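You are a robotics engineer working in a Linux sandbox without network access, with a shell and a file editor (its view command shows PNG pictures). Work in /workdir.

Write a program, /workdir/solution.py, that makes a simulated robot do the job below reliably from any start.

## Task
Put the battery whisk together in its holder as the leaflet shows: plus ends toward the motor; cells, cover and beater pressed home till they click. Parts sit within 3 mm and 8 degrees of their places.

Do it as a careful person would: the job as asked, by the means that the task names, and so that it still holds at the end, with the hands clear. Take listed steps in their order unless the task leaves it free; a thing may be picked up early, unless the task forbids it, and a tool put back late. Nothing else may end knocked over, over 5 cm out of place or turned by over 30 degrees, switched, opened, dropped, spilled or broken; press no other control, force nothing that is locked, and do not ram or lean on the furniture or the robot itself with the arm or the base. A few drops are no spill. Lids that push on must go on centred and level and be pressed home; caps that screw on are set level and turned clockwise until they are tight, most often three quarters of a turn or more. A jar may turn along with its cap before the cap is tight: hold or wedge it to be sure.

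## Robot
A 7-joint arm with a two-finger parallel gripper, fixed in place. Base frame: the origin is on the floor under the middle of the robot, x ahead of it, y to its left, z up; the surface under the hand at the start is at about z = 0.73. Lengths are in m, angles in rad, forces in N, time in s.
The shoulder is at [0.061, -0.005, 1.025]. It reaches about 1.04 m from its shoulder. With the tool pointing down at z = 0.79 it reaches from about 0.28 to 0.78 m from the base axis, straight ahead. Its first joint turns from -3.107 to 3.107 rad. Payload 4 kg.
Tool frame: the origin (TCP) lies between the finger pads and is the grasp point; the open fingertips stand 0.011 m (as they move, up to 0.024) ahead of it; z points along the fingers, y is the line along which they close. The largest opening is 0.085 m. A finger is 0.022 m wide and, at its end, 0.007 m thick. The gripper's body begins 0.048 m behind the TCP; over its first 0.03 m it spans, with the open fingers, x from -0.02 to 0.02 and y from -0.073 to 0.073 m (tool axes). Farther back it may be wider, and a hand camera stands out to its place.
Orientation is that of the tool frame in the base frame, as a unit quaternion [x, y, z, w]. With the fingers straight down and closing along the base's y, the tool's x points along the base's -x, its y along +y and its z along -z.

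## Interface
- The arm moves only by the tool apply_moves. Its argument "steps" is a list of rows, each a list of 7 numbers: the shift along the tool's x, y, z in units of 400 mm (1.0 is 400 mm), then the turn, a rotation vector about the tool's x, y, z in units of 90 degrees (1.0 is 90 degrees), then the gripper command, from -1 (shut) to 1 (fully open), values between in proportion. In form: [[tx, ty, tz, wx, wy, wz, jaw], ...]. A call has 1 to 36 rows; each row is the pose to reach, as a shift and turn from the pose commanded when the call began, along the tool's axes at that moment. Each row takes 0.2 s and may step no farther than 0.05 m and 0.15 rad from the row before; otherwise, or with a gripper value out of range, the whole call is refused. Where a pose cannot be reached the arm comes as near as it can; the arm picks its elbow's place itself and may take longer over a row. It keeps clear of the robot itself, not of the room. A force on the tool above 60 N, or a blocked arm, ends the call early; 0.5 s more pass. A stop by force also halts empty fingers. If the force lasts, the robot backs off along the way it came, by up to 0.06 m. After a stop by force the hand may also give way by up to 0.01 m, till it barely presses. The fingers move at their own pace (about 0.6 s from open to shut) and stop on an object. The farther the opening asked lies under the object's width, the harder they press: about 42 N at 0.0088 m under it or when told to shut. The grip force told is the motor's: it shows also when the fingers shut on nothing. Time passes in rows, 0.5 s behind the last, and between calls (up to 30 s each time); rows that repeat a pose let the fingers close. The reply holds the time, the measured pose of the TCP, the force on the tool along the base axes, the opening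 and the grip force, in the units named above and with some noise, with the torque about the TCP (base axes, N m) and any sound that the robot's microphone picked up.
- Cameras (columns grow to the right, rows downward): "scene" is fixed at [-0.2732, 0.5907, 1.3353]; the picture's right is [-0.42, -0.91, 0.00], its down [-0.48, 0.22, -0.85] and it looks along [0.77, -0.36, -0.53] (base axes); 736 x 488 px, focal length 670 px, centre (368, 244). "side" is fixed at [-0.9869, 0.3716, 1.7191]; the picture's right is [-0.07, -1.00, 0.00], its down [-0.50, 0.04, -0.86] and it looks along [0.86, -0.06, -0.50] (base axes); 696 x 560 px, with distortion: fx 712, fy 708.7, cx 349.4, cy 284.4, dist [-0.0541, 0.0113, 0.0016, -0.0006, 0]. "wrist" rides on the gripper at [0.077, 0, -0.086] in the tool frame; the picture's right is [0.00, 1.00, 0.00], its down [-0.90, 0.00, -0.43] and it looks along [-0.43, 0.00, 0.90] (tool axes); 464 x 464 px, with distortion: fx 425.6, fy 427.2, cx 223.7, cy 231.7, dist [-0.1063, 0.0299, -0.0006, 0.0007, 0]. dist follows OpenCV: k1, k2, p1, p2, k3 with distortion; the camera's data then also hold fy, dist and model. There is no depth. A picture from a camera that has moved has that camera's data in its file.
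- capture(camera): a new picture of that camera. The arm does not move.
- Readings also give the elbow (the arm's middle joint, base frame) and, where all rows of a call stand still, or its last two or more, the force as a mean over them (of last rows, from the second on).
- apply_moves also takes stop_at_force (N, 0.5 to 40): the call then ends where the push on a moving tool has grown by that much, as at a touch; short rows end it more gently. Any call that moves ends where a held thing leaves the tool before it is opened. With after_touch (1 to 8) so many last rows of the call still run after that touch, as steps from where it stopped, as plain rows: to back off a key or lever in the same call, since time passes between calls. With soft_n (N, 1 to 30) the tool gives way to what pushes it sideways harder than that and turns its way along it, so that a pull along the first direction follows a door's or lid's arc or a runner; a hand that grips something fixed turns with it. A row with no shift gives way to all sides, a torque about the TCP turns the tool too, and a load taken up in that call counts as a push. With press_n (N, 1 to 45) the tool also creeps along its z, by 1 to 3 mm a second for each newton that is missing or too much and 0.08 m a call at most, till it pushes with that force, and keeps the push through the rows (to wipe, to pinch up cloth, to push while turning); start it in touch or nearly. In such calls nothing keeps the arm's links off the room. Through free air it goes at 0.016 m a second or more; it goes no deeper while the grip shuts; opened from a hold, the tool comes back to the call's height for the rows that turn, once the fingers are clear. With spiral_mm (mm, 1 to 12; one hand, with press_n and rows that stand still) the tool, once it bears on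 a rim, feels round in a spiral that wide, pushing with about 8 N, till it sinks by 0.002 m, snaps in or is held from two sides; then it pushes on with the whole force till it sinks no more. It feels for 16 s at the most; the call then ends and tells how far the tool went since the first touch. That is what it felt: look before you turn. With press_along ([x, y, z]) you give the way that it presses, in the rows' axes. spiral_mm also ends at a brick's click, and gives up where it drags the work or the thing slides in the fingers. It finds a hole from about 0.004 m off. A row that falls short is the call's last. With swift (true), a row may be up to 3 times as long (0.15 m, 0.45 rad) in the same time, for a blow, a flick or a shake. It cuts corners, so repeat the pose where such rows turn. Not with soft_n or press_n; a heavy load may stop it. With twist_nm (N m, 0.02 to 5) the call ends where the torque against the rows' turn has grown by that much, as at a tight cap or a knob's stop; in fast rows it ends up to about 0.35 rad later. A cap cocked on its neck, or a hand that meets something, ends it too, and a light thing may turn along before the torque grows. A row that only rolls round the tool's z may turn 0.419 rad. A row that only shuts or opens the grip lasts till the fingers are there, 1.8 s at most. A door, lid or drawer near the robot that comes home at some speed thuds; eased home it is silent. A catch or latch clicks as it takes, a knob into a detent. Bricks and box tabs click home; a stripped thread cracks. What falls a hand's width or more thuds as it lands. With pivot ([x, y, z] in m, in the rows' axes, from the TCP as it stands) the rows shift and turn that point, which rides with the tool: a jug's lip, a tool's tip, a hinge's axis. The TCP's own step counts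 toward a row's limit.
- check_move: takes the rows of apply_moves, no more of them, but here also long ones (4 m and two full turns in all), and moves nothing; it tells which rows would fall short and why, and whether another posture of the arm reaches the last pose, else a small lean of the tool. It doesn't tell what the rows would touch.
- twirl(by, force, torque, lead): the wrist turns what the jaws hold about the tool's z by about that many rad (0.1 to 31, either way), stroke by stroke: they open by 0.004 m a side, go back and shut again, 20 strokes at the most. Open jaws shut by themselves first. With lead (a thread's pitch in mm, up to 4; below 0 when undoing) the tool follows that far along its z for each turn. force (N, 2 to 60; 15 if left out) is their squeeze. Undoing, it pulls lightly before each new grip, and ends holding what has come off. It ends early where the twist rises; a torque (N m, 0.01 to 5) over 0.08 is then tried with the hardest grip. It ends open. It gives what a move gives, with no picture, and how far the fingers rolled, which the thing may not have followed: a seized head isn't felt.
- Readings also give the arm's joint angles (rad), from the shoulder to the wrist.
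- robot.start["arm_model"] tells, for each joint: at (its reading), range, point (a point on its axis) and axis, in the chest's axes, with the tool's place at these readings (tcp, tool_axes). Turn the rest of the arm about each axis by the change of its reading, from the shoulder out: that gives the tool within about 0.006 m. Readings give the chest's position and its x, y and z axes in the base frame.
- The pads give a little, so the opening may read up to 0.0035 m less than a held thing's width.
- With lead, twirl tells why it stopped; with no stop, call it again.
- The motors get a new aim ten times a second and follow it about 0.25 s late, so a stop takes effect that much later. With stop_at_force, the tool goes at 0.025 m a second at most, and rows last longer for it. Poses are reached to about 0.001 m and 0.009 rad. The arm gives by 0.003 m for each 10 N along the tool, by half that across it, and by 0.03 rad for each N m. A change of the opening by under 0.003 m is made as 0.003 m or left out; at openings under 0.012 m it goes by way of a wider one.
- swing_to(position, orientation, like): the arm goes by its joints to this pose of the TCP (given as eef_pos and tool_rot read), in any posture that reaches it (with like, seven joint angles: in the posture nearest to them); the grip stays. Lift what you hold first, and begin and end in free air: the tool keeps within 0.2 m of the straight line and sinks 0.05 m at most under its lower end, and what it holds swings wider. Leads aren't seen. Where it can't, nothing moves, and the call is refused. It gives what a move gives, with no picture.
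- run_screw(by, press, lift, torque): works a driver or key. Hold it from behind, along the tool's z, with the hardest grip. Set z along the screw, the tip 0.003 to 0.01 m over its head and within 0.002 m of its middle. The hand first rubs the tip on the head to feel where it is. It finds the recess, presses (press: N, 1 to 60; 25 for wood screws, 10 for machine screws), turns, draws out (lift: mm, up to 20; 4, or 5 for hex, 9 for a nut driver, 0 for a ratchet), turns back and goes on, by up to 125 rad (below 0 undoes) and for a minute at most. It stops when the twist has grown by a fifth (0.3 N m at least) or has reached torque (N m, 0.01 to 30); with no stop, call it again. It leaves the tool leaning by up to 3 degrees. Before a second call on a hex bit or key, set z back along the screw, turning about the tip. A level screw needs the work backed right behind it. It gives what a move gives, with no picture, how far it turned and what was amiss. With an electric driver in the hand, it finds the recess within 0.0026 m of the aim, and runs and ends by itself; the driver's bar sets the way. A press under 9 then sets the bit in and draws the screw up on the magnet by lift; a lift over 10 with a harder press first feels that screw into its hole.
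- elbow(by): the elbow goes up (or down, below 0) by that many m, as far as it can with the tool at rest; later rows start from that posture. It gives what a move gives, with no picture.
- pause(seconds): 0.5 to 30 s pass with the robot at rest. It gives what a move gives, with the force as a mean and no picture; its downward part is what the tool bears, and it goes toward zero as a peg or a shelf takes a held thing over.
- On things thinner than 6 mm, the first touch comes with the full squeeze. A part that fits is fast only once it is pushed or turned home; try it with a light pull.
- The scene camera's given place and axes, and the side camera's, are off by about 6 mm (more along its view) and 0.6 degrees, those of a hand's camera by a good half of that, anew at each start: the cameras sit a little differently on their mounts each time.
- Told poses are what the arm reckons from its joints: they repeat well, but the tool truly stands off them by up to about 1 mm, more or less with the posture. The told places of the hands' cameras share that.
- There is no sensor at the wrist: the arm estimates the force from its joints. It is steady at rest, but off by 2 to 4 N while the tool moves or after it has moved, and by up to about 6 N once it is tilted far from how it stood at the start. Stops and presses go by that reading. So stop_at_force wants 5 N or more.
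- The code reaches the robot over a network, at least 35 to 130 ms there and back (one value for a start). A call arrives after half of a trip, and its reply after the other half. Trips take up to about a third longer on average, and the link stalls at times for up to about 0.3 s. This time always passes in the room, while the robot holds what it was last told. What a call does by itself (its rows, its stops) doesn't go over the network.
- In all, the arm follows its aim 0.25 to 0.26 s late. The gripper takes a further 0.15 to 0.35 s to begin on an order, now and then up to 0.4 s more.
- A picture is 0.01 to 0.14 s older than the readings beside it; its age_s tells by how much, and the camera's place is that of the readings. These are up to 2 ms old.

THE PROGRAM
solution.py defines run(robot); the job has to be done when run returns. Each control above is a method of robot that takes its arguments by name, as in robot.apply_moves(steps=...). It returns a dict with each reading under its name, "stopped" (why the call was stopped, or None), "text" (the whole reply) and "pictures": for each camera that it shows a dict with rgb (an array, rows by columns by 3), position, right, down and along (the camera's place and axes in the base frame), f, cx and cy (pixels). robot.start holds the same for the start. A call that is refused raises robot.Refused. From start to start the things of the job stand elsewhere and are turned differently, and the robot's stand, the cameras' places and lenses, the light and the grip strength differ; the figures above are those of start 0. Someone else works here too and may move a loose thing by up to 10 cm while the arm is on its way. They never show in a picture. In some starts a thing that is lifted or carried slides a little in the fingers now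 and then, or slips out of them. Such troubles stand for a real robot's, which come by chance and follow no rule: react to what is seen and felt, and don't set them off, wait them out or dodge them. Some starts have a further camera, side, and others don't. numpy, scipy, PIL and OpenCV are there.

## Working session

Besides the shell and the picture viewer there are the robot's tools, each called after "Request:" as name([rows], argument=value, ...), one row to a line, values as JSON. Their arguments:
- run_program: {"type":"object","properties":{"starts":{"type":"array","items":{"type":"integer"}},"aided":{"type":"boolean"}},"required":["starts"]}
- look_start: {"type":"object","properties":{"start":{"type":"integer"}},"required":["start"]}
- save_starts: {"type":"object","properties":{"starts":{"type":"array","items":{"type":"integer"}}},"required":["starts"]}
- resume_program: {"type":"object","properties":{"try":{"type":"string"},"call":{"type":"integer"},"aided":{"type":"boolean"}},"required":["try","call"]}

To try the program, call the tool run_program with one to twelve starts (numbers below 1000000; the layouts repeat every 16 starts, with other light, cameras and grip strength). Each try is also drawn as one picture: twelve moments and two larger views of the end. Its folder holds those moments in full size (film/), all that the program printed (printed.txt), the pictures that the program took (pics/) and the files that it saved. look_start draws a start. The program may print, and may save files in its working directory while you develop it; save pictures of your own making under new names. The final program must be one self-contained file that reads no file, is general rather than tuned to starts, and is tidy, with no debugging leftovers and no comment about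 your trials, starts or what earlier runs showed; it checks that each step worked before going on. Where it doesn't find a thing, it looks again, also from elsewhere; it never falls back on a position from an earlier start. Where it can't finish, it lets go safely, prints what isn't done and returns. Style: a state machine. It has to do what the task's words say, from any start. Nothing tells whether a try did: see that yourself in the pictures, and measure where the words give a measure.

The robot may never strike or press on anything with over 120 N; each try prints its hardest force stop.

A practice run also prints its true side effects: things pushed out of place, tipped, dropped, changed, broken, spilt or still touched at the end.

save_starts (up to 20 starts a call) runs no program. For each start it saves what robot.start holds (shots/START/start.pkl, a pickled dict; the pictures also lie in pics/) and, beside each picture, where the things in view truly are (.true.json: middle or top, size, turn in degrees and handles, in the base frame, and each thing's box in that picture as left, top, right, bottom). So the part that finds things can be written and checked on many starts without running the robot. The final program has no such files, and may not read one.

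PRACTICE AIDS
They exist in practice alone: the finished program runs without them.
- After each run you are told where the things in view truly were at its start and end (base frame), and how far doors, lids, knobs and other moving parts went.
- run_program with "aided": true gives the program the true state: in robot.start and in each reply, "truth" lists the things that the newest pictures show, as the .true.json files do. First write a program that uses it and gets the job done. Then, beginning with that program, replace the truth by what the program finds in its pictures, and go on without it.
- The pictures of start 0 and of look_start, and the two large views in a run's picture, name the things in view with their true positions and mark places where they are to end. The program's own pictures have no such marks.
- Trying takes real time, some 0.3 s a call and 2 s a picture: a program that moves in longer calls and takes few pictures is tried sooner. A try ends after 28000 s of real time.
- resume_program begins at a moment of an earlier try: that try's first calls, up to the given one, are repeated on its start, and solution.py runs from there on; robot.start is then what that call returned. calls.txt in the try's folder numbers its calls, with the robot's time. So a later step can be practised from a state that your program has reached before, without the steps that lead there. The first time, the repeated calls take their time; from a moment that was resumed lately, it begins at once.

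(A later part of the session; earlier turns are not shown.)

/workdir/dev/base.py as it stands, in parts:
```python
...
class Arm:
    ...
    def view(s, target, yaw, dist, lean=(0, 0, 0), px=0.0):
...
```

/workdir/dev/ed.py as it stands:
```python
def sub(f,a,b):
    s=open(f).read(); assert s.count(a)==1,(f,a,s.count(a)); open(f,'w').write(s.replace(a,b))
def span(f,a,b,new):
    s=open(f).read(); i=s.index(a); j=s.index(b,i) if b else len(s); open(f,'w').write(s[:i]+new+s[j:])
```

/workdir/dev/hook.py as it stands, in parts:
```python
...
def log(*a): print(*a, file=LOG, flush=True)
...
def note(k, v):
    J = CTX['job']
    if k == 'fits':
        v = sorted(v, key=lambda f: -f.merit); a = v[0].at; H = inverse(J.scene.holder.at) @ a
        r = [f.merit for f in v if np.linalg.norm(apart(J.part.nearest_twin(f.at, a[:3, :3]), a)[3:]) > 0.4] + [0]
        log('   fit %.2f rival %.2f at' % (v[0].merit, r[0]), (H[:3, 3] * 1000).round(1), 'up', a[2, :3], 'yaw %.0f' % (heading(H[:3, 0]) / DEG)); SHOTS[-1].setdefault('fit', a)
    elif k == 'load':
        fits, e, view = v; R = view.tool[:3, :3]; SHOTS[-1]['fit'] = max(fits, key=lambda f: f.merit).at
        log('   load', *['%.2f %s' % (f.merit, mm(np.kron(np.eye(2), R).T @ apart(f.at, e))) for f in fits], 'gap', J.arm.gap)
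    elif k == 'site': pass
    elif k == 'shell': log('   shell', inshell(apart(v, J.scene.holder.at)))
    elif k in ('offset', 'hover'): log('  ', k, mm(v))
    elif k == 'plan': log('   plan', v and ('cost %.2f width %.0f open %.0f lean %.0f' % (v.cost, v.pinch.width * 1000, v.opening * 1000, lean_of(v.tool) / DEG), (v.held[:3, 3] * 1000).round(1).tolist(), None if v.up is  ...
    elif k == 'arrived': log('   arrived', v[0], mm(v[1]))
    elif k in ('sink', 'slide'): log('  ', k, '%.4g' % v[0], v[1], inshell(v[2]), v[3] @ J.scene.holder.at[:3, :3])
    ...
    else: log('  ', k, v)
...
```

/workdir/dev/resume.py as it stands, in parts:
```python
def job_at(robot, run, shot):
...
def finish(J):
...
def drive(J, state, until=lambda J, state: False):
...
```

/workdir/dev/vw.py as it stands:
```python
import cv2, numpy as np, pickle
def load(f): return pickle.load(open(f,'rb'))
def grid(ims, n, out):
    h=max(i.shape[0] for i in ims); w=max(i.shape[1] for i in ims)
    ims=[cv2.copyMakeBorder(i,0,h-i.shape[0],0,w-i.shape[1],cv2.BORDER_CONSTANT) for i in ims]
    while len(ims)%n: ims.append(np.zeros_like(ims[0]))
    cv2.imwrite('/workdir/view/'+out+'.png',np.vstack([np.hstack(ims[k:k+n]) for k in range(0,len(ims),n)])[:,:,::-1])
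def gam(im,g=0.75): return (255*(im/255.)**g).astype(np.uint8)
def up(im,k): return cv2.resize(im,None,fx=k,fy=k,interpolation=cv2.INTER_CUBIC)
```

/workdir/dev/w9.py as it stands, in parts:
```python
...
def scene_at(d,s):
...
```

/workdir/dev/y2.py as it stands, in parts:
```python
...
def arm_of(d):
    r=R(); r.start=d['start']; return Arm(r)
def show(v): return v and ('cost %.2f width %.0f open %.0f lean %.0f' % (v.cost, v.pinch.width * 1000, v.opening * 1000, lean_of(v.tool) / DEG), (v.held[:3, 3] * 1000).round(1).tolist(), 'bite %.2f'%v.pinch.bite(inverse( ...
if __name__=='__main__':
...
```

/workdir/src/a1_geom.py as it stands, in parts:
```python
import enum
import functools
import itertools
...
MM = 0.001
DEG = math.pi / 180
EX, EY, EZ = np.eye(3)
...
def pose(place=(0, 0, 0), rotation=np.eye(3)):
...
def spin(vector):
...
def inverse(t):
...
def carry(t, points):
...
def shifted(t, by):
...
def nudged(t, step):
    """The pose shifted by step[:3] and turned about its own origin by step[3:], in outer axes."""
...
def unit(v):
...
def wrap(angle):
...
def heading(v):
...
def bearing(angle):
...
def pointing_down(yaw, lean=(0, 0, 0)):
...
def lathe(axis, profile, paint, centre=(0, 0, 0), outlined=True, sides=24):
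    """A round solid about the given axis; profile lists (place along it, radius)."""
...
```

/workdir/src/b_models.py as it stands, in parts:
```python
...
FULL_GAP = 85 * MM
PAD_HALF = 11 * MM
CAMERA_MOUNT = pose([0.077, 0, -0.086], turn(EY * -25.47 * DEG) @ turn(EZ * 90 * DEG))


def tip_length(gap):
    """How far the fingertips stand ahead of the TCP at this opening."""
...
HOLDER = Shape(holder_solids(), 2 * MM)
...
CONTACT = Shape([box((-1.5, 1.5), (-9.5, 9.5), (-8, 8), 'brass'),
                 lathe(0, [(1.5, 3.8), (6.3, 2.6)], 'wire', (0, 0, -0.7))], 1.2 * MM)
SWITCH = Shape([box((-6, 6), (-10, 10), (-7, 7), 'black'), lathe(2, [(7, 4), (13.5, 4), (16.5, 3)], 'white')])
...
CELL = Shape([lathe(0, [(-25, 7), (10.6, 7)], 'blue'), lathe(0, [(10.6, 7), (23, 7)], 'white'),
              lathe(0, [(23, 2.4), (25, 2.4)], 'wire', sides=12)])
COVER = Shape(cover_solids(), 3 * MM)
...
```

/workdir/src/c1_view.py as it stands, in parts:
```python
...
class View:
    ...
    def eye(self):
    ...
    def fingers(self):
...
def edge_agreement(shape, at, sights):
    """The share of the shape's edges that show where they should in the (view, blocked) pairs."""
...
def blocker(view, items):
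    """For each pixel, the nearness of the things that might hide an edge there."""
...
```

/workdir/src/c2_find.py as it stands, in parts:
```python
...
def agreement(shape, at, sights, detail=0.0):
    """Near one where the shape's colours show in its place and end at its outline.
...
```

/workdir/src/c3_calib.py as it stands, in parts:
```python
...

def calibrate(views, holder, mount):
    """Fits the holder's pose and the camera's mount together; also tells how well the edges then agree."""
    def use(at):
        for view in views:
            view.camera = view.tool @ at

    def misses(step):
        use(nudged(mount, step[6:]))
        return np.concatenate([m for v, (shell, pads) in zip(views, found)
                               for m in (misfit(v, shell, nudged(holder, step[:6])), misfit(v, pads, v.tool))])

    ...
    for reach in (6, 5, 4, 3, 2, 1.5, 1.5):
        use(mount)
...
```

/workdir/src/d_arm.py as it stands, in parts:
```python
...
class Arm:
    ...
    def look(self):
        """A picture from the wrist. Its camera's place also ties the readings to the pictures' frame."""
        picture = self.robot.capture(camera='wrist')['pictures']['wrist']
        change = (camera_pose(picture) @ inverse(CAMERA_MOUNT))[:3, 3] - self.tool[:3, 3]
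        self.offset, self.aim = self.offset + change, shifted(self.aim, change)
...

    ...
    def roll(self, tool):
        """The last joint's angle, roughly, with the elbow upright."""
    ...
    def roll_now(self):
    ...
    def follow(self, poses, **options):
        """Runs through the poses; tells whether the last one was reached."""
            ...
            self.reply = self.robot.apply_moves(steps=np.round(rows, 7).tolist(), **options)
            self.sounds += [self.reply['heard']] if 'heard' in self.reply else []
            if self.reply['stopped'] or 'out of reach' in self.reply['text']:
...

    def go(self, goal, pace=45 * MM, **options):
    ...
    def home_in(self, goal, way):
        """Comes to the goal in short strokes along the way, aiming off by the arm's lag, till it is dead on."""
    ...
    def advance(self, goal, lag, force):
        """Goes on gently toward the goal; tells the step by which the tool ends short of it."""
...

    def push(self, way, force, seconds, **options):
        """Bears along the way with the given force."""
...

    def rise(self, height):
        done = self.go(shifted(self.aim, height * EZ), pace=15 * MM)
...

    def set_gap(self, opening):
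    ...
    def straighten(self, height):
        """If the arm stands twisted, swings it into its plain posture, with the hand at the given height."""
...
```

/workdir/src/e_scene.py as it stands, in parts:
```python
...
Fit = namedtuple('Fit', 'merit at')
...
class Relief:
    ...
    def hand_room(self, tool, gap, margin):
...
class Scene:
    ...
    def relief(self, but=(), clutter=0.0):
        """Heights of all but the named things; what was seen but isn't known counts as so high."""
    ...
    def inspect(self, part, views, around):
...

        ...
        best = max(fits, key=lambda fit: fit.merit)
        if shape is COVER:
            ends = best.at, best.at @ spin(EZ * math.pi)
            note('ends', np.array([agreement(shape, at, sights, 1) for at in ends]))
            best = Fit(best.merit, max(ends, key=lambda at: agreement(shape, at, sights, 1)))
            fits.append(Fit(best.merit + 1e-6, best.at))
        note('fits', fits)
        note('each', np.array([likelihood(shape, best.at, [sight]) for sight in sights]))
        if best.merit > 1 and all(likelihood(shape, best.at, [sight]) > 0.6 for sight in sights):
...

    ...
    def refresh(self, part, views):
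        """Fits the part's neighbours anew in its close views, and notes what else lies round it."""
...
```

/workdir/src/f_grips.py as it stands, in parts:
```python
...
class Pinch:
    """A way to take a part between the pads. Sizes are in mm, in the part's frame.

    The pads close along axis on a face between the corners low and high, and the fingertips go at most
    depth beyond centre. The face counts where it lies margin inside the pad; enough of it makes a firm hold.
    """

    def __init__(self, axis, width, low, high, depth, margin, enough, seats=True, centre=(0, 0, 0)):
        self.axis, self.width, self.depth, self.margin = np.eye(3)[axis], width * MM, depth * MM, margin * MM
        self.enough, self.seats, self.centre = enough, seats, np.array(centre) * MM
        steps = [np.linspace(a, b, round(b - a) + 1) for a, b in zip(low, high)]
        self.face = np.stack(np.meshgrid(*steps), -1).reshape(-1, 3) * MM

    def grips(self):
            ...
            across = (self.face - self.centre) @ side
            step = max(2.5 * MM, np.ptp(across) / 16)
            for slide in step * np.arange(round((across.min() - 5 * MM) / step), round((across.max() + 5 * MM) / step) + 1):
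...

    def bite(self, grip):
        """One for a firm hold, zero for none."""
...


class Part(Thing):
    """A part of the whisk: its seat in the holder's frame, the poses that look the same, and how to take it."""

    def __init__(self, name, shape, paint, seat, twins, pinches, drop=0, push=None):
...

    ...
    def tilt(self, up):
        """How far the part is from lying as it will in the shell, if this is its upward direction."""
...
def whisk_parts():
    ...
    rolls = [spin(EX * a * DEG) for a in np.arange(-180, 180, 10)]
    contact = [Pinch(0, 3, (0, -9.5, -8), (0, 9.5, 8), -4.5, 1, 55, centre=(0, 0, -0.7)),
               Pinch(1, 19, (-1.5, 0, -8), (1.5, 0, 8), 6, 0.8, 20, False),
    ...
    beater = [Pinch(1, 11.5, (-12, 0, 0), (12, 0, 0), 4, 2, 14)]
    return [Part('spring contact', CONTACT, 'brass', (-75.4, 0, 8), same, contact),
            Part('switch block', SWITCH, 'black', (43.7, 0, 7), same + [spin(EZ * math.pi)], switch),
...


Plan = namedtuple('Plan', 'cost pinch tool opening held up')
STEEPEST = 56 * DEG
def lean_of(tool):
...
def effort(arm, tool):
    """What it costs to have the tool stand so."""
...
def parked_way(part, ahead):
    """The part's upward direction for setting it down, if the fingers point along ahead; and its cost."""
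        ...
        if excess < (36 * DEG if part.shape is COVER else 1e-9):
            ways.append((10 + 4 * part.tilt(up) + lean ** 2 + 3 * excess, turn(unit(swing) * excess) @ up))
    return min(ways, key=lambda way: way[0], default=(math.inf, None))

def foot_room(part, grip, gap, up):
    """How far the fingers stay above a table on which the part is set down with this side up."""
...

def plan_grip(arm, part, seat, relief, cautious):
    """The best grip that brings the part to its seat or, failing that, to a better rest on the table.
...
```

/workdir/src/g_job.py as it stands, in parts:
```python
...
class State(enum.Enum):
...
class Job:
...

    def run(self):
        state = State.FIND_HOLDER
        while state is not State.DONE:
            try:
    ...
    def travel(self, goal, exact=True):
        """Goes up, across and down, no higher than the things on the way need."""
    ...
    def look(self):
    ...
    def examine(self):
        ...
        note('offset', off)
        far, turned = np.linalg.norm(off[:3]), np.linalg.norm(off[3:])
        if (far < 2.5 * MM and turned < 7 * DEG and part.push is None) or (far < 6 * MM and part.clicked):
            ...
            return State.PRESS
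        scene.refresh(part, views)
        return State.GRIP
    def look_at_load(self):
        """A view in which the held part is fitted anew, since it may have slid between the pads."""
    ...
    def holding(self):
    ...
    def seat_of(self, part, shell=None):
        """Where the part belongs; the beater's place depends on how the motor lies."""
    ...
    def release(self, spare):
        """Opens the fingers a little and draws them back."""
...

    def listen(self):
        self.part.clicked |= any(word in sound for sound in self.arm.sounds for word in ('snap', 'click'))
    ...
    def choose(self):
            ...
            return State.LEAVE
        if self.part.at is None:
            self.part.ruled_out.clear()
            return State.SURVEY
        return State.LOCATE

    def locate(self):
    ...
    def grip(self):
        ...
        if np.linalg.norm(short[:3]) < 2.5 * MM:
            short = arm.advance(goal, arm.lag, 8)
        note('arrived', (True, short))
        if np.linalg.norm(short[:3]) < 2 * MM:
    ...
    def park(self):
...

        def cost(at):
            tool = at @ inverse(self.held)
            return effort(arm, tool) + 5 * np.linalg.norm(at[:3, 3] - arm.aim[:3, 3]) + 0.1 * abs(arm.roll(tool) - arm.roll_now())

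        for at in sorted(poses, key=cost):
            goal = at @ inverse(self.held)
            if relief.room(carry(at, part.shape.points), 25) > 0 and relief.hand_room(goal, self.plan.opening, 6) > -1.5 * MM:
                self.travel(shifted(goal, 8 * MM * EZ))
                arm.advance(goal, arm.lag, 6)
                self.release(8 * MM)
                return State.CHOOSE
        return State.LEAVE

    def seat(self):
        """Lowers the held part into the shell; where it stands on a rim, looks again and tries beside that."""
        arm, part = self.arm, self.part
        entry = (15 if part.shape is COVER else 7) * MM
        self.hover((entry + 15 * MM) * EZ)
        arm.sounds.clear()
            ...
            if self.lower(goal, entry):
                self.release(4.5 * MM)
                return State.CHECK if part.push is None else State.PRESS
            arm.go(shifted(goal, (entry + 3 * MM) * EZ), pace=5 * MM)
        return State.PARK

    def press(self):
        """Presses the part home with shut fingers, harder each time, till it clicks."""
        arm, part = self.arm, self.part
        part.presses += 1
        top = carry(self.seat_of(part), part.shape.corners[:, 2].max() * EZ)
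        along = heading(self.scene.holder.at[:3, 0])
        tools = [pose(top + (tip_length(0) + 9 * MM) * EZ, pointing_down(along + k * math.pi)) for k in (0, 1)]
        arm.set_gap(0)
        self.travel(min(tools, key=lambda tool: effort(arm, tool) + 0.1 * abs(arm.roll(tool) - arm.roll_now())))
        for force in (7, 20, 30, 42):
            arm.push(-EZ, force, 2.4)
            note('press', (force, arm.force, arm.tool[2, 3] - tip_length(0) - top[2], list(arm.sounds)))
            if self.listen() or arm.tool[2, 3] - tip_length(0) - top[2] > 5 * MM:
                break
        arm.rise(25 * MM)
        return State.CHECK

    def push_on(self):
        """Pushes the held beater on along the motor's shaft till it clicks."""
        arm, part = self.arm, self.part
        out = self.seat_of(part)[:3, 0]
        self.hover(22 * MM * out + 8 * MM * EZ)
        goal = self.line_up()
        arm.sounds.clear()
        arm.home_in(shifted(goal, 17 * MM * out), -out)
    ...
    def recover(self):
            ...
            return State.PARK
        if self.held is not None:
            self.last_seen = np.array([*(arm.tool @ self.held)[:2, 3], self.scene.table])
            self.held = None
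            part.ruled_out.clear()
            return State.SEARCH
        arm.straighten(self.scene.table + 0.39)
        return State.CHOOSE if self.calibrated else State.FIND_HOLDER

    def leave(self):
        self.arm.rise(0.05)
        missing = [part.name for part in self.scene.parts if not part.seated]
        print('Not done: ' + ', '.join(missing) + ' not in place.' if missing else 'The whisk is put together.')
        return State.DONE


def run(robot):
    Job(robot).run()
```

```bash
cd /workdir; ./py - <<'E'
from ed import *
f='src/b_models.py'
sub(f,"lathe(0, [(1.5, 3.8), (6.3, 2.6)], 'wire', (0, 0, -0.7))","lathe(0, [(1.5, 4.3), (6.5, 3.1)], 'wire', (0, 0, -0.45))")
f='src/a1_geom.py'
sub(f,"import enum\n","import contextlib\nimport enum\n")
f='src/f_grips.py'
sub(f,"step = max(2.5 * MM, np.ptp(across) / 16)","step = max(1.25 * MM, np.ptp(across) / 16)")
sub(f,"-4.5, 1, 55, centre=(0, 0, -0.7))","-4.3, 1, 55, centre=(0, 0, -0.45))")
sub(f,"'cost pinch tool opening held up'","'cost pinch tool opening held up grazes'")
sub(f,"10 + 4 * part.tilt(up)","10 + 5 * part.tilt(up)")
span(f,"def plan_grip(",None,'''def righting(part, at):
    """About how the hand has to stand over the part in order to turn it upright."""
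    side = heading(max((at[:3, :3] @ twin[:3, 2] for twin in part.twins), key=lambda top: top[2]))
    lean = np.cross(EZ, bearing(side)) * min(0.6 * part.tilt(at[2, :3]), STEEPEST)
    return pose(at[:3, 3] + 12 * MM * EZ, pointing_down(side + math.pi, lean)) @ pose(-25 * MM * EZ)


def plan_grip(arm, part, seat, relief, cautious):
    """The best grip that brings the part to its seat or, failing that, to a better rest on the table.

    cautious is the relief with unknown things counted in. The plan's up is None if it goes to the seat;
    it grazes if the fingertips have to touch what the part lies on.
    """
    def drawn_back(grip, opening, margin, clear):
        for _ in range(4):
            rooms = [relief.hand_room(at @ grip, gap, margin) - clear for gap in (opening, pinch.width)]
            if up is None:
                room, slope = relief.hand_room(seat @ grip, pinch.width + 6 * MM, 1) - 0.7 * MM + part.drop, -grip[2, 2]
            else:
                room, slope = foot_room(part, grip, pinch.width, up) - clear, -grip[:3, 2] @ up
            step = min(min(rooms) / math.cos(lean_of(at @ grip)), room / slope)
            if step > -0.1 * MM:
                return grip
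            grip = grip @ pose(EZ * step)
        return None

    ways = functools.cache(lambda ahead: parked_way(part, np.array(ahead)))
    options = []
    for twin in part.twins:
        at = part.at @ twin
        for pinch, grip, bite in part.grips:
            down = -at[2, :3] @ grip[:3, 2]
            if down < math.cos(STEEPEST) or abs(at[2, :3] @ grip[:3, 1]) > 0.6:
                continue
            cost = math.acos(min(down, 1)) ** 2 + 2 * (at[2, :3] @ grip[:3, 1]) ** 2 + abs(grip[:3, 3] @ grip[:3, 0]) / 0.05
            if seat is not None and pinch.seats and grip[2, 2] < -math.cos(31 * DEG):
                options.append((cost + 6 * lean_of(grip) ** 2, bite, at, pinch, grip, None))
            extra, up = ways(tuple(grip[:3, 2].round(6)))
            options.append((cost + extra, bite, at, pinch, grip, up))
    best, limit = None, math.inf
    for cost, bite, at, pinch, deepest, up in sorted(options, key=lambda o: o[0] + 5 * (1 - o[1]) ** 2):
        if cost + 5 * (1 - bite) ** 2 >= limit:
            break
        cost += effort(arm, at @ deepest) + (effort(arm, seat @ deepest) if up is None else 0)
        for (spare, margin, extra), grazes in itertools.product(((8, 3, 0), (4.5, 2, 0.6), (2.2, 1, 1.8)), (False, True)):
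            opening, extra = pinch.width + 2 * spare * MM, extra + grazes
            if cost + extra + 5 * (1 - bite) ** 2 >= limit:
                continue
            grip = drawn_back(deepest, opening, margin, -1.3 * MM if grazes else 0.8 * MM)
            if grip is not None and (hold := pinch.bite(grip)) > 0.1:
                total = cost + extra + 5 * (1 - hold) ** 2 + 3 * (cautious.hand_room(at @ grip, opening, 1) < -1.5 * MM)
                if total < limit:
                    best, limit = Plan(total, pinch, at @ grip, opening, inverse(grip), up, grazes), total
    return best
''')
f='src/d_arm.py'
span(f,"    def push(","    def rise(",'''    def push(self, way, force, seconds, slide=np.zeros(3), **options):
        """Bears along the way with the given force, and may slide sideways meanwhile."""
        poses = [shifted(self.aim, slide * k) for k in np.linspace(0, 1, round(seconds / 0.2))]
        self.follow(poses, press_n=force, press_along=(way @ self.aim[:3, :3]).tolist(), **options)
        self.aim = self.tool

''')
sub(f,"""        picture = self.robot.capture(camera='wrist')['pictures']['wrist']
""","""        reply = self.robot.capture(camera='wrist')
        self.sounds.append(reply.get('heard', ''))
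        picture = reply['pictures']['wrist']
""")
sub(f,"self.sounds += [self.reply['heard']] if 'heard' in self.reply else []","self.sounds.append(self.reply.get('heard', ''))")
f='src/e_scene.py'
span(f,"        if shape is COVER:\n            ends","        note('fits'",'''        if shape is COVER:
            ends = [Fit(agreement(shape, at, sights, 1) + 0.12 * part.placed * (at[:3, 0] @ part.at[:3, 0]), at)
                    for at in (best.at, best.at @ spin(EZ * math.pi))]
            note('ends', np.array([fit.merit for fit in ends]))
            best = Fit(best.merit, max(ends, key=lambda fit: fit.merit).at)
            note('best', fits.append(Fit(best.merit + 1e-6, best.at)))
''')
f='src/c3_calib.py'
sub(f,'def calibrate(views, holder, mount):','def fit_mount(views, holder, mount):')
open(f,'a').write('''

def calibrate(views, holder, mount):
    """Like fit_mount, from a pose that may be off along the shell, whose many ribs look alike."""
    holder, mount, _ = fit_mount(views, holder, mount)
    pairs = [(view, blocker(view, view.fingers())) for view in views]
    shifts = [holder @ pose(EX * step * MM) for step in np.arange(-15, 15.1, 0.75)]
    return fit_mount(views, max(shifts, key=lambda at: edge_agreement(HOLDER, at, pairs)), mount)
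''')
f='src/g_job.py'
span(f,"        far, turned = np.linalg.norm(off[:3])","        scene.refresh(",'''        far, turned = np.linalg.norm(off[:3] * [1, 1, 0.75]), np.linalg.norm(off[3:])
        if (far < 2.5 * MM and turned < 7 * DEG and (part.push is None or part.presses > 2)) or (far < 6 * MM and part.clicked):
            part.seated = True
            return State.CHOOSE
        aside = np.linalg.norm(off[:3] * [0.1 if part.shape is CELL else 1, 1, 1])
        if part.push is not None and part.push[2] and aside < 6 * MM and turned < 10 * DEG and part.presses < 3:
            return State.PRESS
''')
sub(f,"""        if self.part.at is None:
            self.part.ruled_out.clear()
            return State.SURVEY
        return State.LOCATE
""","""        if self.part.at is None:
            self.part.at = self.seat_of(self.part)
            self.part.ruled_out.clear()
        return State.LOCATE
""")
sub(f,"short = arm.advance(goal, arm.lag, 8)\n","short = arm.advance(goal, arm.lag - np.r_[EZ, 0, 0, 0] * 1.2 * MM * plan.grazes, 8)\n")
span(f,"        def cost(at):\n            tool = at @ inverse(self.held)","    def seat(self)",'''        def cost(at):
            tool = at @ inverse(self.held)
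            return (effort(arm, tool) + effort(arm, righting(part, at)) + 5 * np.linalg.norm(at[:3, 3] - arm.aim[:3, 3])
                    + 0.1 * abs(arm.roll(tool) - arm.roll_now()))

        for at in sorted(poses, key=cost):
            if (relief.room(carry(at, part.shape.points), 25) > 0 and relief.hand_room(righting(part, at), 40 * MM, 6) > 0
                    and relief.hand_room(at @ inverse(self.held), self.plan.opening, 6) > -3 * MM):
                self.travel(shifted(at @ inverse(self.held), 12 * MM * EZ))
                self.look_at_load()
                goal = at @ inverse(self.held)
                arm.home_in(shifted(goal, 4 * MM * EZ), -EZ)
                note('parked', arm.advance(shifted(goal, -1.3 * MM * EZ), arm.lag, 6))
                self.release(8 * MM)
                return State.CHOOSE
        return State.LEAVE

''')
sub(f,"""                self.release(4.5 * MM)
                return State.CHECK if""","""                self.release(4.5 * MM)
                part.at = self.seat_of(part)
                return State.CHECK if""")
span(f,"    def press(self):","    def push_on(",'''    def press(self):
        """Slides the part to its seat with shut fingers and presses it home, harder each time, till it clicks."""
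        arm, part = self.arm, self.part
        part.presses += 1
        top = carry(self.seat_of(part), part.shape.corners[:, 2].max() * EZ)
        slide = (self.seat_of(part) - part.at)[:3, 3] * [1, 1, 0]
        along = heading(self.scene.holder.at[:3, 0])
        tools = [pose(top - slide + (tip_length(0) + 9 * MM) * EZ, pointing_down(along + k * math.pi)) for k in (0, 1)]
        arm.set_gap(0)
        self.travel(min(tools, key=lambda tool: effort(arm, tool) + 0.1 * abs(arm.roll(tool) - arm.roll_now())))
        arm.push(-EZ, 7, 2.4)
        if np.linalg.norm(slide) > 0.8 * MM:
            arm.push(-EZ, 7, 3, slide + 0.7 * MM * unit(slide))
        for force in (20, 30, 42):
            note('press', (force, arm.force, arm.tool[2, 3] - tip_length(0) - top[2], [s for s in arm.sounds if s]))
            if self.listen() or arm.tool[2, 3] - tip_length(0) - top[2] > 5 * MM:
                break
            arm.push(-EZ, force, 2.4)
        note('press', ('end', arm.force, arm.tool[2, 3] - tip_length(0) - top[2], [s for s in arm.sounds if s]))
        arm.rise(25 * MM)
        self.listen()
        return State.CHECK

''')
sub(f,"list(arm.sounds)))\n        if self.listen():","[s for s in arm.sounds if s]))\n        if self.listen():")
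span(f,"        if self.held is not None:\n            self.last_seen","        arm.straighten(self.scene.table + 0.39)\n        return State.CHOOSE",'''        if self.held is not None:
            part.at, part.placed, self.held = self.fallen(), False, None
            part.ruled_out.clear()
            return State.LOCATE
''')
sub(f,"    def listen(self):",'''    def fallen(self):
        """Where the part that has left the fingers is to be looked for first."""
        at, seat = self.arm.tool @ self.held, self.seat_of(self.part)
        if np.linalg.norm((at - seat)[:2, 3]) < 10 * MM:
            return seat
        return shifted(at, -self.scene.relief([self.part]).room(carry(at, self.part.shape.corners), 0) * EZ)

    def listen(self):''')
span(f,"    def leave(self):","\n\ndef run(",'''    def leave(self):
        """Sets down what is still held, draws the hand back and tells how far the job got."""
        with contextlib.suppress(Mishap):
            if self.holding():
                self.arm.go(shifted(self.arm.aim, (self.scene.table - self.arm.aim[2, 3]) * EZ), pace=5 * MM, stop_at_force=6)
                self.release(6 * MM)
        self.arm.rise(0.05)
        faults = [f'the {part.name} is not in place' if not part.seated else f'the {part.name} was not heard to click'
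                  for part in self.scene.parts if not part.seated or (part.push is not None and not part.clicked)]
        print('Not done: ' + '; '.join(faults) + '.' if faults else 'The whisk is put together.')
        return State.DONE
''')
f='dev/hook.py'
sub(f,"elif k == 'site': pass","elif k in ('site', 'best'): pass")
sub(f,"elif k in ('offset', 'hover')","elif k in ('offset', 'hover', 'parked')")
sub(f,"None if v.up is None else v.up.round(2).tolist()))","None if v.up is None else v.up.round(2).tolist(), 'graze' * v.grazes, 'bite %.2f' % v.pinch.bite(inverse(v.held))))")
sub('dev/y2.py',"v.up.round(2).tolist())","v.up.round(2).tolist(),'graze'*v.grazes)")
E
grep -n "heard" runs/015_start63/log.txt | head -3; grep -n "snap" runs/015_start63/log.txt | head -3 | cut -c1-200; ./py dev/y2.py 015_52 015_63 | head -24; ./py dev/w8.py '010*' | cut -c1-150 | awk '{print}' | grep -v "cost 0\." 
```

```text
80:   #180 apply_moves None snap  [0.5878, 0.3672, 0.7924] [-3.7, -6.0, 20.4] [0.665, 1.028, 0.141, 1.007, -0.136, 1.11, 1.824]
81:   press (20, array([-3.7, -6. , 20.4]), np.float64(-0.0020039722921894043), ['snap'])
102:   #220 apply_moves None snap  [0.5533, 0.4053, 0.7931] [-1.6, -2.5, 20.2] [0.707, 1.007, 0.049, 1.051, -0.047, 1.068, 1.696]
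015_52 18 spring contact top dir vs out -156 ('cost 0.16 width 3 open 19 lean 8', [-0.1, 0.0, 28.3], 'bite 1.00', None, '') 0.3s
015_52 26 spring contact top dir vs out -140 ('cost 17.93 width 16 open 32 lean 2', [-3.8, 0.0, 23.9], 'bite 1.00', [1.0, 0.0, 0.0], '') 0.8s
015_52 29 spring contact top dir vs out -139 ('cost 17.93 width 16 open 32 lean 0', [-3.7, 0.0, 23.9], 'bite 1.00', [1.0, 0.0, 0.0], '') 0.6s
015_52 32 spring contact top dir vs out -135 ('cost 17.88 width 16 open 32 lean 0', [-1.2, 0.0, 23.8], 'bite 1.00', [1.0, 0.0, 0.0], '') 0.6s
015_52 35 spring contact top dir vs out -135 ('cost 17.85 width 16 open 32 lean 0', [0.0, 0.0, 23.8], 'bite 1.00', [1.0, 0.0, 0.0], '') 0.6s
015_52 38 spring contact top dir vs out -135 ('cost 17.85 width 16 open 32 lean 0', [0.0, 0.0, 23.8], 'bite 1.00', [1.0, 0.0, 0.0], '') 0.6s
015_52 41 spring contact top dir vs out -127 ('cost 17.85 width 16 open 32 lean 0', [0.0, 0.0, 23.8], 'bite 1.00', [1.0, 0.0, 0.0], '') 0.6s
015_52 44 spring contact top dir vs out -129 ('cost 17.85 width 16 open 32 lean 0', [0.0, 0.0, 23.8], 'bite 1.00', [1.0, 0.0, 0.0], '') 0.6s
015_52 47 spring contact top dir vs out -128 ('cost 17.85 width 16 open 32 lean 0', [0.0, 0.0, 23.8], 'bite 1.00', [1.0, 0.0, 0.0], '') 0.6s
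015_63 16 spring contact top dir vs out 158 ('cost 0.00 width 3 open 19 lean 0', [0.0, 0.0, 28.3], 'bite 1.00', None, '') 0.2s
015_63 22 switch block top dir vs out -64 ('cost 0.04 width 20 open 36 lean 0', [0.0, 0.0, 24.3], 'bite 0.91', None, '') 0.4s
015_63 28 motor top dir vs out 4 ('cost 0.00 width 20 open 36 lean 0', [0.0, 0.0, 20.9], 'bite 1.00', None, '') 0.3s
015_63 34 front cell top dir vs out 27 ('cost 0.05 width 14 open 30 lean 12', [0.0, 0.0, 21.2], 'bite 1.00', None, '') 0.6s
015_63 40 rear cell top dir vs out -153 ('cost 0.00 width 14 open 30 lean 1', [0.0, 0.0, 21.1], 'bite 1.00', None, '') 0.5s
015_63 46 cover top dir vs out -29 ('cost 1.37 width 28 open 44 lean 15', [-0.0, 0.0, 19.5], 'bite 1.00', None, '') 0.3s
32 switch block   1.2s ('cost 20.84 width 12 open 28 lean 36', [0.0, 0.0, 28.0], array([ 0., -1.,  0.]))
```

```bash
cd /workdir; ./py - <<'E'
from ed import *
f='src/f_grips.py'
span(f,"    The pads close along axis","        steps = [",'''    The pads close along axis on a face between the corners low and high, and the fingertips go at most
    depth beyond centre. So many square mm of the face between the pads are enough for a firm hold.
    """

    def __init__(self, axis, width, low, high, depth, enough, seats=True, centre=(0, 0, 0)):
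        self.axis, self.width, self.depth = np.eye(3)[axis], width * MM, depth * MM
        self.enough, self.seats, self.centre = enough, seats, np.array(centre) * MM
''')
span(f,"    def bite(self","\n\nclass Part",'''    def bite(self, grip, doubt=0.3 * MM):
        """One for a firm hold, zero for none, if the pads may stand off by doubt."""
        x, _, z = carry(inverse(grip), self.face).T
        inside = (np.abs(x) < PAD_HALF - TIP_SLACK / 2 - doubt) & (z < tip_length(self.width) - TIP_SLACK - doubt)
        return min(1.0, inside.sum() / self.enough)
''')
span(f,"    contact = [Pinch(0, 3,","    return [Part('spring",'''    contact = [Pinch(0, 3, (0, -9.5, -8), (0, 9.5, 8), -4.1, 50, centre=(0, 0, -0.45)),
               Pinch(1, 19, (-1.5, 0, -8), (1.5, 0, 8), 6, 30, False),
               Pinch(2, 16, (-1.5, -9.5, 0), (1.5, 9.5, 0), 6, 30, False)]
    switch = [Pinch(0, 12, (0, -10, -7), (0, 10, 7), 3, 70), Pinch(1, 20, (-6, 0, -7), (6, 0, 7), 3, 70)]
    motor = [Pinch(1, 20, (-12.5, 0, 0), (12.5, 0, 0), 3.5, 17),
             Pinch(2, 15, (-12.5, -6, 0), (12.5, 6, 0), 3, 100, False),
             Pinch(0, 25, (0, -6, -7), (0, 6, 7), -2.2, 35, False)]
    cell = [Pinch(1, 14, (-25, 0, 0), (23, 0, 0), 3.5, 17), Pinch(0, 50, (0, -2, -2), (0, 2, 2), 4, 20, False)]
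    cover = [Pinch(1, 28, (-81, 0, -8), (81, 0, 8), 5, 190), Pinch(2, 16, (-81, -14, 0), (81, 14, 0), 10, 300, False)]
    beater = [Pinch(1, 11.5, (-12, 0, 0), (12, 0, 0), 4, 14)]
''')
sub(f,"-1.3 * MM if grazes else 0.8 * MM)","-TIP_SLACK if grazes else 0.8 * MM)")
sub(f,"(hold := pinch.bite(grip)) > 0.1","(hold := pinch.bite(grip, (0.3 if grazes else 1) * MM)) > 0.1")
sub('src/b_models.py',"PAD_HALF = 11 * MM\n","PAD_HALF = 11 * MM\nTIP_SLACK = 1.3 * MM  # a fingertip bears only this far inside its outline\n")
sub('src/g_job.py',"shifted(goal, -1.3 * MM * EZ)","shifted(goal, -1 * MM * EZ)")
E
./py dev/y2.py 015_52 015_63 | sed -n '1,3p;10,20p'; ./py dev/w8.py '010*' | cut -c1-150 | grep -v "cost 0\.[0-4]"; ./py - <<'E'
from y2 import *
d=load('/workdir/runs/015_start52/data.pkl'); arm=arm_of(d); sc,p=scene_at(d,d['shots'][26]); 
for t in sc.parts:
    if t is not p: t.at=None
rel=sc.relief([p]); a0=p.at
for yaw in range(0,360,45):
    p.at=nudged(a0,np.r_[0,0,0,0,0,yaw*DEG]); v=plan_grip(arm,p,sc.holder.at@p.seat,rel,rel); print('%.0f'%(wrap(heading(p.at[:3,2])-heading(p.at[:3,3]))/DEG),show(v),effort(arm,righting(p,p.at)))
E
```

```text
015_52 18 spring contact top dir vs out -156 ('cost 0.17 width 3 open 19 lean 8', [-0.1, 0.0, 28.1], 'bite 1.00', None, '') 0.3s
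015_52 26 spring contact top dir vs out -140 ('cost 18.93 width 16 open 32 lean 2', [-3.8, 0.0, 21.8], 'bite 1.00', [1.0, 0.0, 0.0], 'graze') 1.1s
015_52 29 spring contact top dir vs out -139 ('cost 18.90 width 16 open 32 lean 0', [-2.5, 0.0, 23.1], 'bite 1.00', [1.0, 0.0, 0.0], 'graze') 1.0s
015_63 16 spring contact top dir vs out 158 ('cost 0.00 width 3 open 19 lean 0', [0.0, 0.0, 28.1], 'bite 1.00', None, '') 0.2s
015_63 22 switch block top dir vs out -64 ('cost 0.03 width 20 open 36 lean 0', [0.0, 0.0, 24.3], 'bite 1.00', None, '') 0.4s
015_63 28 motor top dir vs out 4 ('cost 0.00 width 20 open 36 lean 0', [0.0, 0.0, 20.9], 'bite 1.00', None, '') 0.2s
015_63 34 front cell top dir vs out 27 ('cost 0.05 width 14 open 30 lean 12', [0.0, 0.0, 21.2], 'bite 1.00', None, '') 0.5s
015_63 40 rear cell top dir vs out -153 ('cost 0.00 width 14 open 30 lean 1', [0.0, 0.0, 21.1], 'bite 1.00', None, '') 0.5s
015_63 46 cover top dir vs out -29 ('cost 1.37 width 28 open 44 lean 15', [-0.0, 0.0, 19.5], 'bite 1.00', None, '') 0.3s
32 switch block   0.9s ('cost 20.43 width 12 open 28 lean 36', [0.0, 0.0, 28.0], array([ 0., -1.,  0.]))
46 beater         0.5s ('cost 0.57 width 12 open 28 lean 18', [8.9, 0.0, 20.6], None)
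-140 ('cost 15.83 width 19 open 28 lean 36', [-2.5, 0.0, 26.9], 'bite 0.23', [0.0, 0.0, 1.0], 'graze') 0.0
-95 ('cost 15.23 width 19 open 35 lean 36', [2.5, 0.0, 26.9], 'bite 0.23', [0.0, 0.0, 1.0], 'graze') 0.0
-50 ('cost 18.86 width 16 open 32 lean 2', [-0.0, 0.0, 21.7], 'bite 1.00', [1.0, 0.0, 0.0], 'graze') inf
-5 ('cost 18.86 width 16 open 32 lean 2', [-0.0, 0.0, 21.7], 'bite 1.00', [1.0, 0.0, 0.0], 'graze') inf
40 ('cost 18.86 width 16 open 32 lean 2', [-0.0, 0.0, 21.7], 'bite 1.00', [1.0, 0.0, 0.0], 'graze') inf
85 ('cost 18.86 width 16 open 32 lean 2', [0.0, 0.0, 21.7], 'bite 1.00', [1.0, 0.0, 0.0], 'graze') inf
130 ('cost 16.65 width 19 open 28 lean 36', [2.5, 0.0, 27.7], 'bite 0.13', [0.0, 0.0, 1.0], 'graze') 0.0
175 ('cost 15.23 width 19 open 35 lean 36', [-2.5, 0.0, 26.9], 'bite 0.23', [0.0, 0.0, 1.0], 'graze') 0.0
```

```bash
cd /workdir; cat > dev/x3.py <<'E'

def run(robot):
    J = job_at(robot, '015_start52', 26)
    J.scene.holder.at = J.scene.holder.at @ pose([7.0 * MM, 0, 0])
    drive(J, State.LOCATE, lambda J, s: J.scene.parts[0].seated or J.scene.parts[0].tries > 6)
    finish(J)
E
./mkx dev/x3.py
```

```text
(no output)
```

Request:
resume_program(try="015_start52", call=86, aided=true)

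```text
start 52: the program ran to its end; ended at 314 s after 122 calls; force stops 0; side effects: none; picture: runs/017_start52/film.png
truly, at the start (base frame, m): spring contact middle [0.045, 0.714, 0.738], turned 115.0 degrees; switch block middle [-0.048, 0.575, 0.742], turned 39.0 degrees; motor middle [0.285, 0.518, 0.738], turned -131.0 degrees; cell middle [0.235, 0.573, 0.737], turned 94.0 degrees; cell middle [0.047, 0.464, 0.743], turned -97.0 degrees; whisk cover middle [0.053, 0.651, 0.738], turned 160.0 degrees; beater middle [0.269, 0.673, 0.752], turned -113.0 degrees; hopper cover middle [0.56, 0.49, 0.741], turned 180.0 degrees
truly, at the end (base frame, m): spring contact middle [0.023, 0.574, 0.764], turned 0.0 degrees; switch block middle [-0.048, 0.575, 0.742], turned 39.0 degrees; motor middle [0.285, 0.518, 0.738], turned -131.0 degrees; cell middle [0.235, 0.573, 0.737], turned 94.0 degrees; cell middle [0.047, 0.464, 0.743], turned -97.0 degrees; whisk cover middle [0.053, 0.651, 0.738], turned 160.0 degrees; beater middle [0.269, 0.673, 0.752], turned -113.0 degrees; whisk shell middle [0.096, 0.575, 0.759], turned 0.0 degrees; cell board middle [0.028, 0.428, 0.737], turned -5.0 degrees; notched rest middle [0.25, 0.676, 0.741], turned -10.0 degrees; leaflet middle [0.14, 0.839, 0.863], turned 0.0 degrees; lolly stick middle [-0.35, 0.55, 0.789], turned 0.0 degrees; lolly stick middle [-0.35, 0.49, 0.789], turned 0.0 degrees; lolly stick middle [-0.35, 0.43, 0.789], turned 0.0 degrees; slotted block middle [-0.395, 0.49, 0.759], turned 0.0 degrees
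```

```bash
cd /workdir; cat runs/017_start52/log.txt | cut -c1-190
```

```text
#1 s1 LOCATE spring contact
   fit 1.97 rival 1.81 at [ 30.4  92.8 -23.9] up [ 1.   -0.04 -0.01] yaw -140
   each [1.92 1.95]
   offset [105.8 92.8 -31.9 | 90.3 -55.1 91.8]
   ends [0.5  0.22]
   fit 1.81 rival 1.66 at [-43.5  76.2 -17.9] up [-0. -0.  1.] yaw 160
   each [1.69 1.4 ]
#9 s3 GRIP spring contact
   plan ('cost 18.90 width 16 open 32 lean 5', [-1.2, 0.0, 23.3], [1.0, 0.0, 0.0], 'graze', 'bite 1.00')
   hover [0.5 0.3 -0.0 | -0.0 0.0 0.1]
   arrived True [-0.3 0.2 1.8 | 0.0 0.1 -0.3]
#18 s4 PARK spring contact
   load 1.72 [-0.4 -0.0 -0.1 | -0.0 -1.5 0.0] 1.55 [-1.8 -0.1 1.9 | -0.0 -3.3 0.0] gap 0.0161
   #28 apply_moves stopped in row 1: the force on the tool changed by as much as was asked; the commanded pose now lies on the row's line, as far along as the tool got None  [0.2798, 0.6173,
   parked [0.4 -0.1 -1.6 | -0.2 -0.2 0.2]
#31 s5 CHOOSE spring contact
#31 s5 LOCATE spring contact
   fit 2.15 rival 1.81 at [178.   40.7 -24.7] up [ 1.  0. -0.] yaw -46
   each [1.89 1.89]
   offset [253.4 40.7 -32.7 | 89.6 -53.5 89.5]
   fit 2.00 rival 2.00 at [139.3  -0.6 -19.2] up [ 0.  -0.8 -0.6] yaw 94
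   each [1.74 1.79]
   fit 2.16 rival 2.15 at [129.2 104.8  -4.3] up [ 0.   -0.38 -0.92] yaw -9
   each [2.01 1.88]
#38 s7 GRIP spring contact
   plan ('cost 14.62 width 19 open 35 lean 53', [-6.3, 0.0, 26.0], [0.0, 0.0, 1.0], 'graze', 'bite 0.33')
   hover [0.1 0.0 -0.0 | -0.0 -0.0 -0.0]
   arrived True [-0.4 -0.6 0.4 | -0.1 0.0 -0.1]
#46 s8 PARK spring contact
   load 1.98 [0.1 -0.0 0.2 | 0.0 -1.5 -0.0] 1.41 [-5.4 -0.0 8.9 | -0.0 3.5 0.0] gap 0.0187
   parked [-0.1 -0.4 -0.5 | -0.1 -0.1 -0.0]
#59 s9 CHOOSE spring contact
#59 s9 LOCATE spring contact
   fit 2.30 rival 1.99 at [220.6  39.8 -18.2] up [-0.  0.  1.] yaw 180
   each [1.81 2.01]
   offset [296.0 39.8 -26.2 | 0.1 -0.1 179.7]
   fit 1.97 rival 1.96 at [128.6 104.7  -4.4] up [0.   0.38 0.92] yaw -9
   each [1.42 1.88]
#68 s11 GRIP spring contact
   plan ('cost 0.69 width 3 open 19 lean 0', [0.0, 0.0, 28.1], None, '', 'bite 1.00')
   hover [0.3 -0.1 -0.0 | 0.0 0.0 -0.2]
   arrived True [0.2 -0.5 -0.8 | 0.2 -0.2 -0.1]
#77 s12 LOCATE spring contact
   fit 2.22 rival 1.90 at [220.8  39.9 -18.2] up [-0. -0.  1.] yaw -180
   each [1.92 1.71]
   offset [296.2 39.9 -26.2 | -0.1 0.1 -179.9]
   fit 2.07 rival 2.07 at [130.2 104.5  -4.6] up [ 0.02 -0.63  0.78] yaw -10
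   each [1.93 2.11]
#85 s14 GRIP spring contact
   plan ('cost 0.68 width 3 open 19 lean 0', [0.0, 0.0, 28.1], None, '', 'bite 1.00')
   hover [0.3 -0.1 -0.0 | -0.0 0.0 -0.2]
   arrived True [0.2 0.4 -0.4 | 0.2 -0.0 0.1]
#93 s15 SEAT spring contact
   load 1.48 [-0.4 -0.1 -0.0 | 0.0 0.5 -0.0] 1.16 [-1.8 -0.1 2.5 | 0.0 6.1 -0.0] gap 0.0031
   shell [0.1 0.2 -0.0 | 0.0 -0.0 0.0]
   sink 0.009 True [-0.3 0.4 0.3 | -0.1 0.1 0.3] [ 2.   -2.2   0.19]
   sink 0.0035 True [-0.2 0.6 3.5 | 0.1 0.2 -0.2] [ 1.91 -2.71  5.79]
   load 1.02 [0.2 -0.0 0.0 | 0.0 0.8 -0.0] 0.60 [-2.7 -0.0 6.1 | 0.0 5.7 -0.0] gap 0.0031
   shell [0.0 0.1 -0.0 | 0.0 -0.0 0.0]
   sink 0.009 True [0.2 0.1 -0.3 | -0.2 0.3 -0.2] [ 3.8  -1.3  -0.41]
   sink 0.0035 True [-0.3 -0.5 -0.3 | 0.2 -0.3 -0.2] [ 4.6  -1.6  -0.01]
   sink 0 True [-0.1 0.1 0.3 | 0.2 -0.3 -0.2] [ 4.4  -1.7   0.39]
#115 s17 CHECK spring contact
   fit 1.38 rival 1.15 at [-75.7  -0.4   8. ] up [0. 0. 1.] yaw 2
   each [1.33 0.76]
   offset [-0.3 -0.4 -0.0 | 0.1 0.1 2.1]
```

```bash
cd /workdir; sed -n '155,166p' runs/017_start52/calls.txt; ./py - <<'E'
from ed import *
sub('src/g_job.py',"            if self.holding():\n                arm.go(shifted(arm.aim, 8","            note('gap', (arm.gap, arm.reply['finger_force'], arm.force))\n            if self.holding():\n                arm.go(shifted(arm.aim, 8")
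E
cat > dev/x3.py <<'E'

def run(robot):
    J = job_at(robot, '017_start52', 11); arm = J.arm
    log('start', arm.tool[:3, 3], arm.gap)
    p = J.part; top = p.at[2, 3] + 8 * MM
    A = arm.aim
    for depth in (1.0, 1.5, 2, 2.5, 3, 3.5, 4, 4.5, 5, 5.5, 6, 6.5):
        arm.set_gap(0.019)
        arm.go(A, pace=8 * MM)
        g = A.copy(); g[:2, 3] = p.at[:2, 3]; g[2, 3] = top + tip_length(0.003) - depth * MM
        arm.home_in(g, -EZ)
        arm.set_gap(0)
        log('depth', depth, 'model %.1f' % ((top + tip_length(0.003) - arm.tool[2, 3]) / MM), arm.gap, arm.reply['finger_force'], arm.force)
    finish(J)
E
./mkx dev/x3.py; ./py - <<'E'
from lib import *
d=load('/workdir/runs/017_start52/data.pkl'); print(d['shots'][11]['call'])
E
```

```text
155 245.5 s apply_moves
156 249.2 s apply_moves
157 249.9 s apply_moves
158 250.0 s capture
159 251.8 s apply_moves
160 252.5 s apply_moves
161 254.0 s apply_moves
162 255.6 s apply_moves
163 256.9 s apply_moves
164 258.5 s apply_moves
165 259.4 s apply_moves
166 260.9 s apply_moves
72
```

Request:
resume_program(try="017_start52", call=158, aided=true)

```text
start 52: the program ran to its end; ended at 361 s after 90 calls; force stops 0; side effects: none; picture: runs/018_start52/film.png
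truly, at the start (base frame, m): spring contact middle [0.045, 0.714, 0.738], turned 115.0 degrees; switch block middle [-0.048, 0.575, 0.742], turned 39.0 degrees; motor middle [0.285, 0.518, 0.738], turned -131.0 degrees; cell middle [0.235, 0.573, 0.737], turned 94.0 degrees; cell middle [0.047, 0.464, 0.743], turned -97.0 degrees; whisk cover middle [0.053, 0.651, 0.738], turned 160.0 degrees; beater middle [0.269, 0.673, 0.752], turned -113.0 degrees; hopper cover middle [0.56, 0.49, 0.741], turned 180.0 degrees
truly, at the end (base frame, m): spring contact middle [0.294, 0.614, 0.735], turned 0.0 degrees; switch block middle [-0.048, 0.575, 0.742], turned 39.0 degrees; motor middle [0.285, 0.518, 0.738], turned -131.0 degrees; cell middle [0.235, 0.573, 0.737], turned 94.0 degrees; cell middle [0.047, 0.464, 0.743], turned -97.0 degrees; whisk cover middle [0.053, 0.651, 0.738], turned 160.0 degrees; beater middle [0.269, 0.673, 0.752], turned -113.0 degrees; notched rest middle [0.25, 0.676, 0.741], turned -10.0 degrees; whisk shell middle [0.096, 0.575, 0.759], turned 0.0 degrees; mill hopper middle [0.56, 0.62, 0.751], turned 180.0 degrees; hopper cover middle [0.56, 0.49, 0.741], turned 180.0 degrees; leaflet middle [0.14, 0.839, 0.863], turned 0.0 degrees; cell board middle [0.028, 0.428, 0.737], turned -5.0 degrees; grounds drawer middle [0.66, 0.48, 0.75], turned 0.0 degrees
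```

```bash
cd /workdir; cat runs/018_start52/log.txt | cut -c1-190
```

```text
start [0.32 0.61 0.79] 0.0192
depth 1.0 model 1.4 0.0 22.4 [ 2.2 -2.5 -1.3]
depth 1.5 model 2.0 0.0 24.1 [ 2.9 -2.1 -1.5]
depth 2 model 2.2 0.0 22.6 [ 1.2 -1.4 -0.7]
depth 2.5 model 2.2 0.0 23.1 [ 4.2 -2.6 -0.5]
depth 3 model 3.1 0.0 23.3 [ 2.4 -4.6  1.9]
depth 3.5 model 3.7 0.0 23.2 [ 2.7 -3.   2.3]
depth 4 model 3.9 0.0 23.1 [ 3.9 -1.4 -0.1]
depth 4.5 model 5.7 0.0 23.3 [ 4.  -3.6  0.3]
depth 5 model 4.9 0.0 23.8 [ 1.3 -3.5 -1. ]
depth 5.5 model 5.5 0.0 23.3 [ 2.3 -2.6 -0.2]
depth 6 model 5.7 0.0 23.1 [ 1.1 -3.9  0.1]
depth 6.5 model 6.4 0.0 23.6 [ 3.  -2.5  0.1]
```

```bash
cd /workdir; cat > dev/x3.py <<'E'

def run(robot):
    print(robot.start['text'])
    J = job_at(robot, '017_start52', 11); arm = J.arm
    for k in range(3):
        arm.follow([arm.aim] * 2) if False else None
        r = robot.pause(seconds=0.5); print(r['finger_gap'], r['finger_force'])
    J.look()
    finish(J)
E
./mkx dev/x3.py
```

```text
(no output)
```

Request:
resume_program(try="017_start52", call=161, aided=true)

```text
start 52: the program ran to its end; ended at 257 s after 5 calls; force stops 0; side effects: whisk contact is still touched; picture: runs/019_start52/film.png
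truly, at the start (base frame, m): spring contact middle [0.045, 0.714, 0.738], turned 115.0 degrees; switch block middle [-0.048, 0.575, 0.742], turned 39.0 degrees; motor middle [0.285, 0.518, 0.738], turned -131.0 degrees; cell middle [0.235, 0.573, 0.737], turned 94.0 degrees; cell middle [0.047, 0.464, 0.743], turned -97.0 degrees; whisk cover middle [0.053, 0.651, 0.738], turned 160.0 degrees; beater middle [0.269, 0.673, 0.752], turned -113.0 degrees; hopper cover middle [0.56, 0.49, 0.741], turned 180.0 degrees
truly, at the end (base frame, m): spring contact middle [0.315, 0.615, 0.738], turned -180.0 degrees; switch block middle [-0.048, 0.575, 0.742], turned 39.0 degrees; motor middle [0.285, 0.518, 0.738], turned -131.0 degrees; cell middle [0.235, 0.573, 0.737], turned 94.0 degrees; cell middle [0.047, 0.464, 0.743], turned -97.0 degrees; whisk cover middle [0.053, 0.651, 0.738], turned 160.0 degrees; beater middle [0.269, 0.673, 0.752], turned -113.0 degrees; notched rest middle [0.25, 0.676, 0.741], turned -10.0 degrees; whisk shell middle [0.096, 0.575, 0.759], turned 0.0 degrees; mill hopper middle [0.56, 0.62, 0.751], turned 180.0 degrees; hopper cover middle [0.56, 0.49, 0.741], turned 180.0 degrees; leaflet middle [0.14, 0.839, 0.863], turned 0.0 degrees; cell board middle [0.028, 0.428, 0.737], turned -5.0 degrees; grounds drawer middle [0.66, 0.48, 0.75], turned 0.0 degrees
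t: 254.0
eef_pos: [0.3167, 0.6147, 0.7693]
tool_rot: [-0.706, 0.708, 0.001, -0.002]
ft_force: [2.6, -2.8, 3.5]
mean force: [2.54, -2.62, 2.78]
moment: [0.54, 0.49, -0.03]
finger_gap: 0.0
finger_force: 19.1
joint angles: [1.414, 1.185, 0.702, 0.883, -0.681, 1.26, -2.436]
elbow: [0.128, 0.385, 1.1791]
joints allow a turn about the tool's z of: [0.698, -6.109]
chest position: [-0.0001, -0.0001, 1.0249]
chest axes: [[1.0, 0.0, 0.0], [0.0, 1.0, 0.0001], [0.0, -0.0001, 1.0]]
0.0 19.2
0.0 19.3
0.0 18.8
```

```bash
cd /workdir; cat runs/019_start52/printed.txt | cut -c1-190;  ./py dev/shots.py 2,200,2 019_52:0,-1
```

```text
t: 254.0
eef_pos: [0.3167, 0.6147, 0.7693]
tool_rot: [-0.706, 0.708, 0.001, -0.002]
ft_force: [2.6, -2.8, 3.5]
mean force: [2.54, -2.62, 2.78]
moment: [0.54, 0.49, -0.03]
finger_gap: 0.0
finger_force: 19.1
joint angles: [1.414, 1.185, 0.702, 0.883, -0.681, 1.26, -2.436]
elbow: [0.128, 0.385, 1.1791]
joints allow a turn about the tool's z of: [0.698, -6.109]
chest position: [-0.0001, -0.0001, 1.0249]
chest axes: [[1.0, 0.0, 0.0], [0.0, 1.0, 0.0001], [0.0, -0.0001, 1.0]]
0.0 19.2
0.0 19.3
0.0 18.8
```

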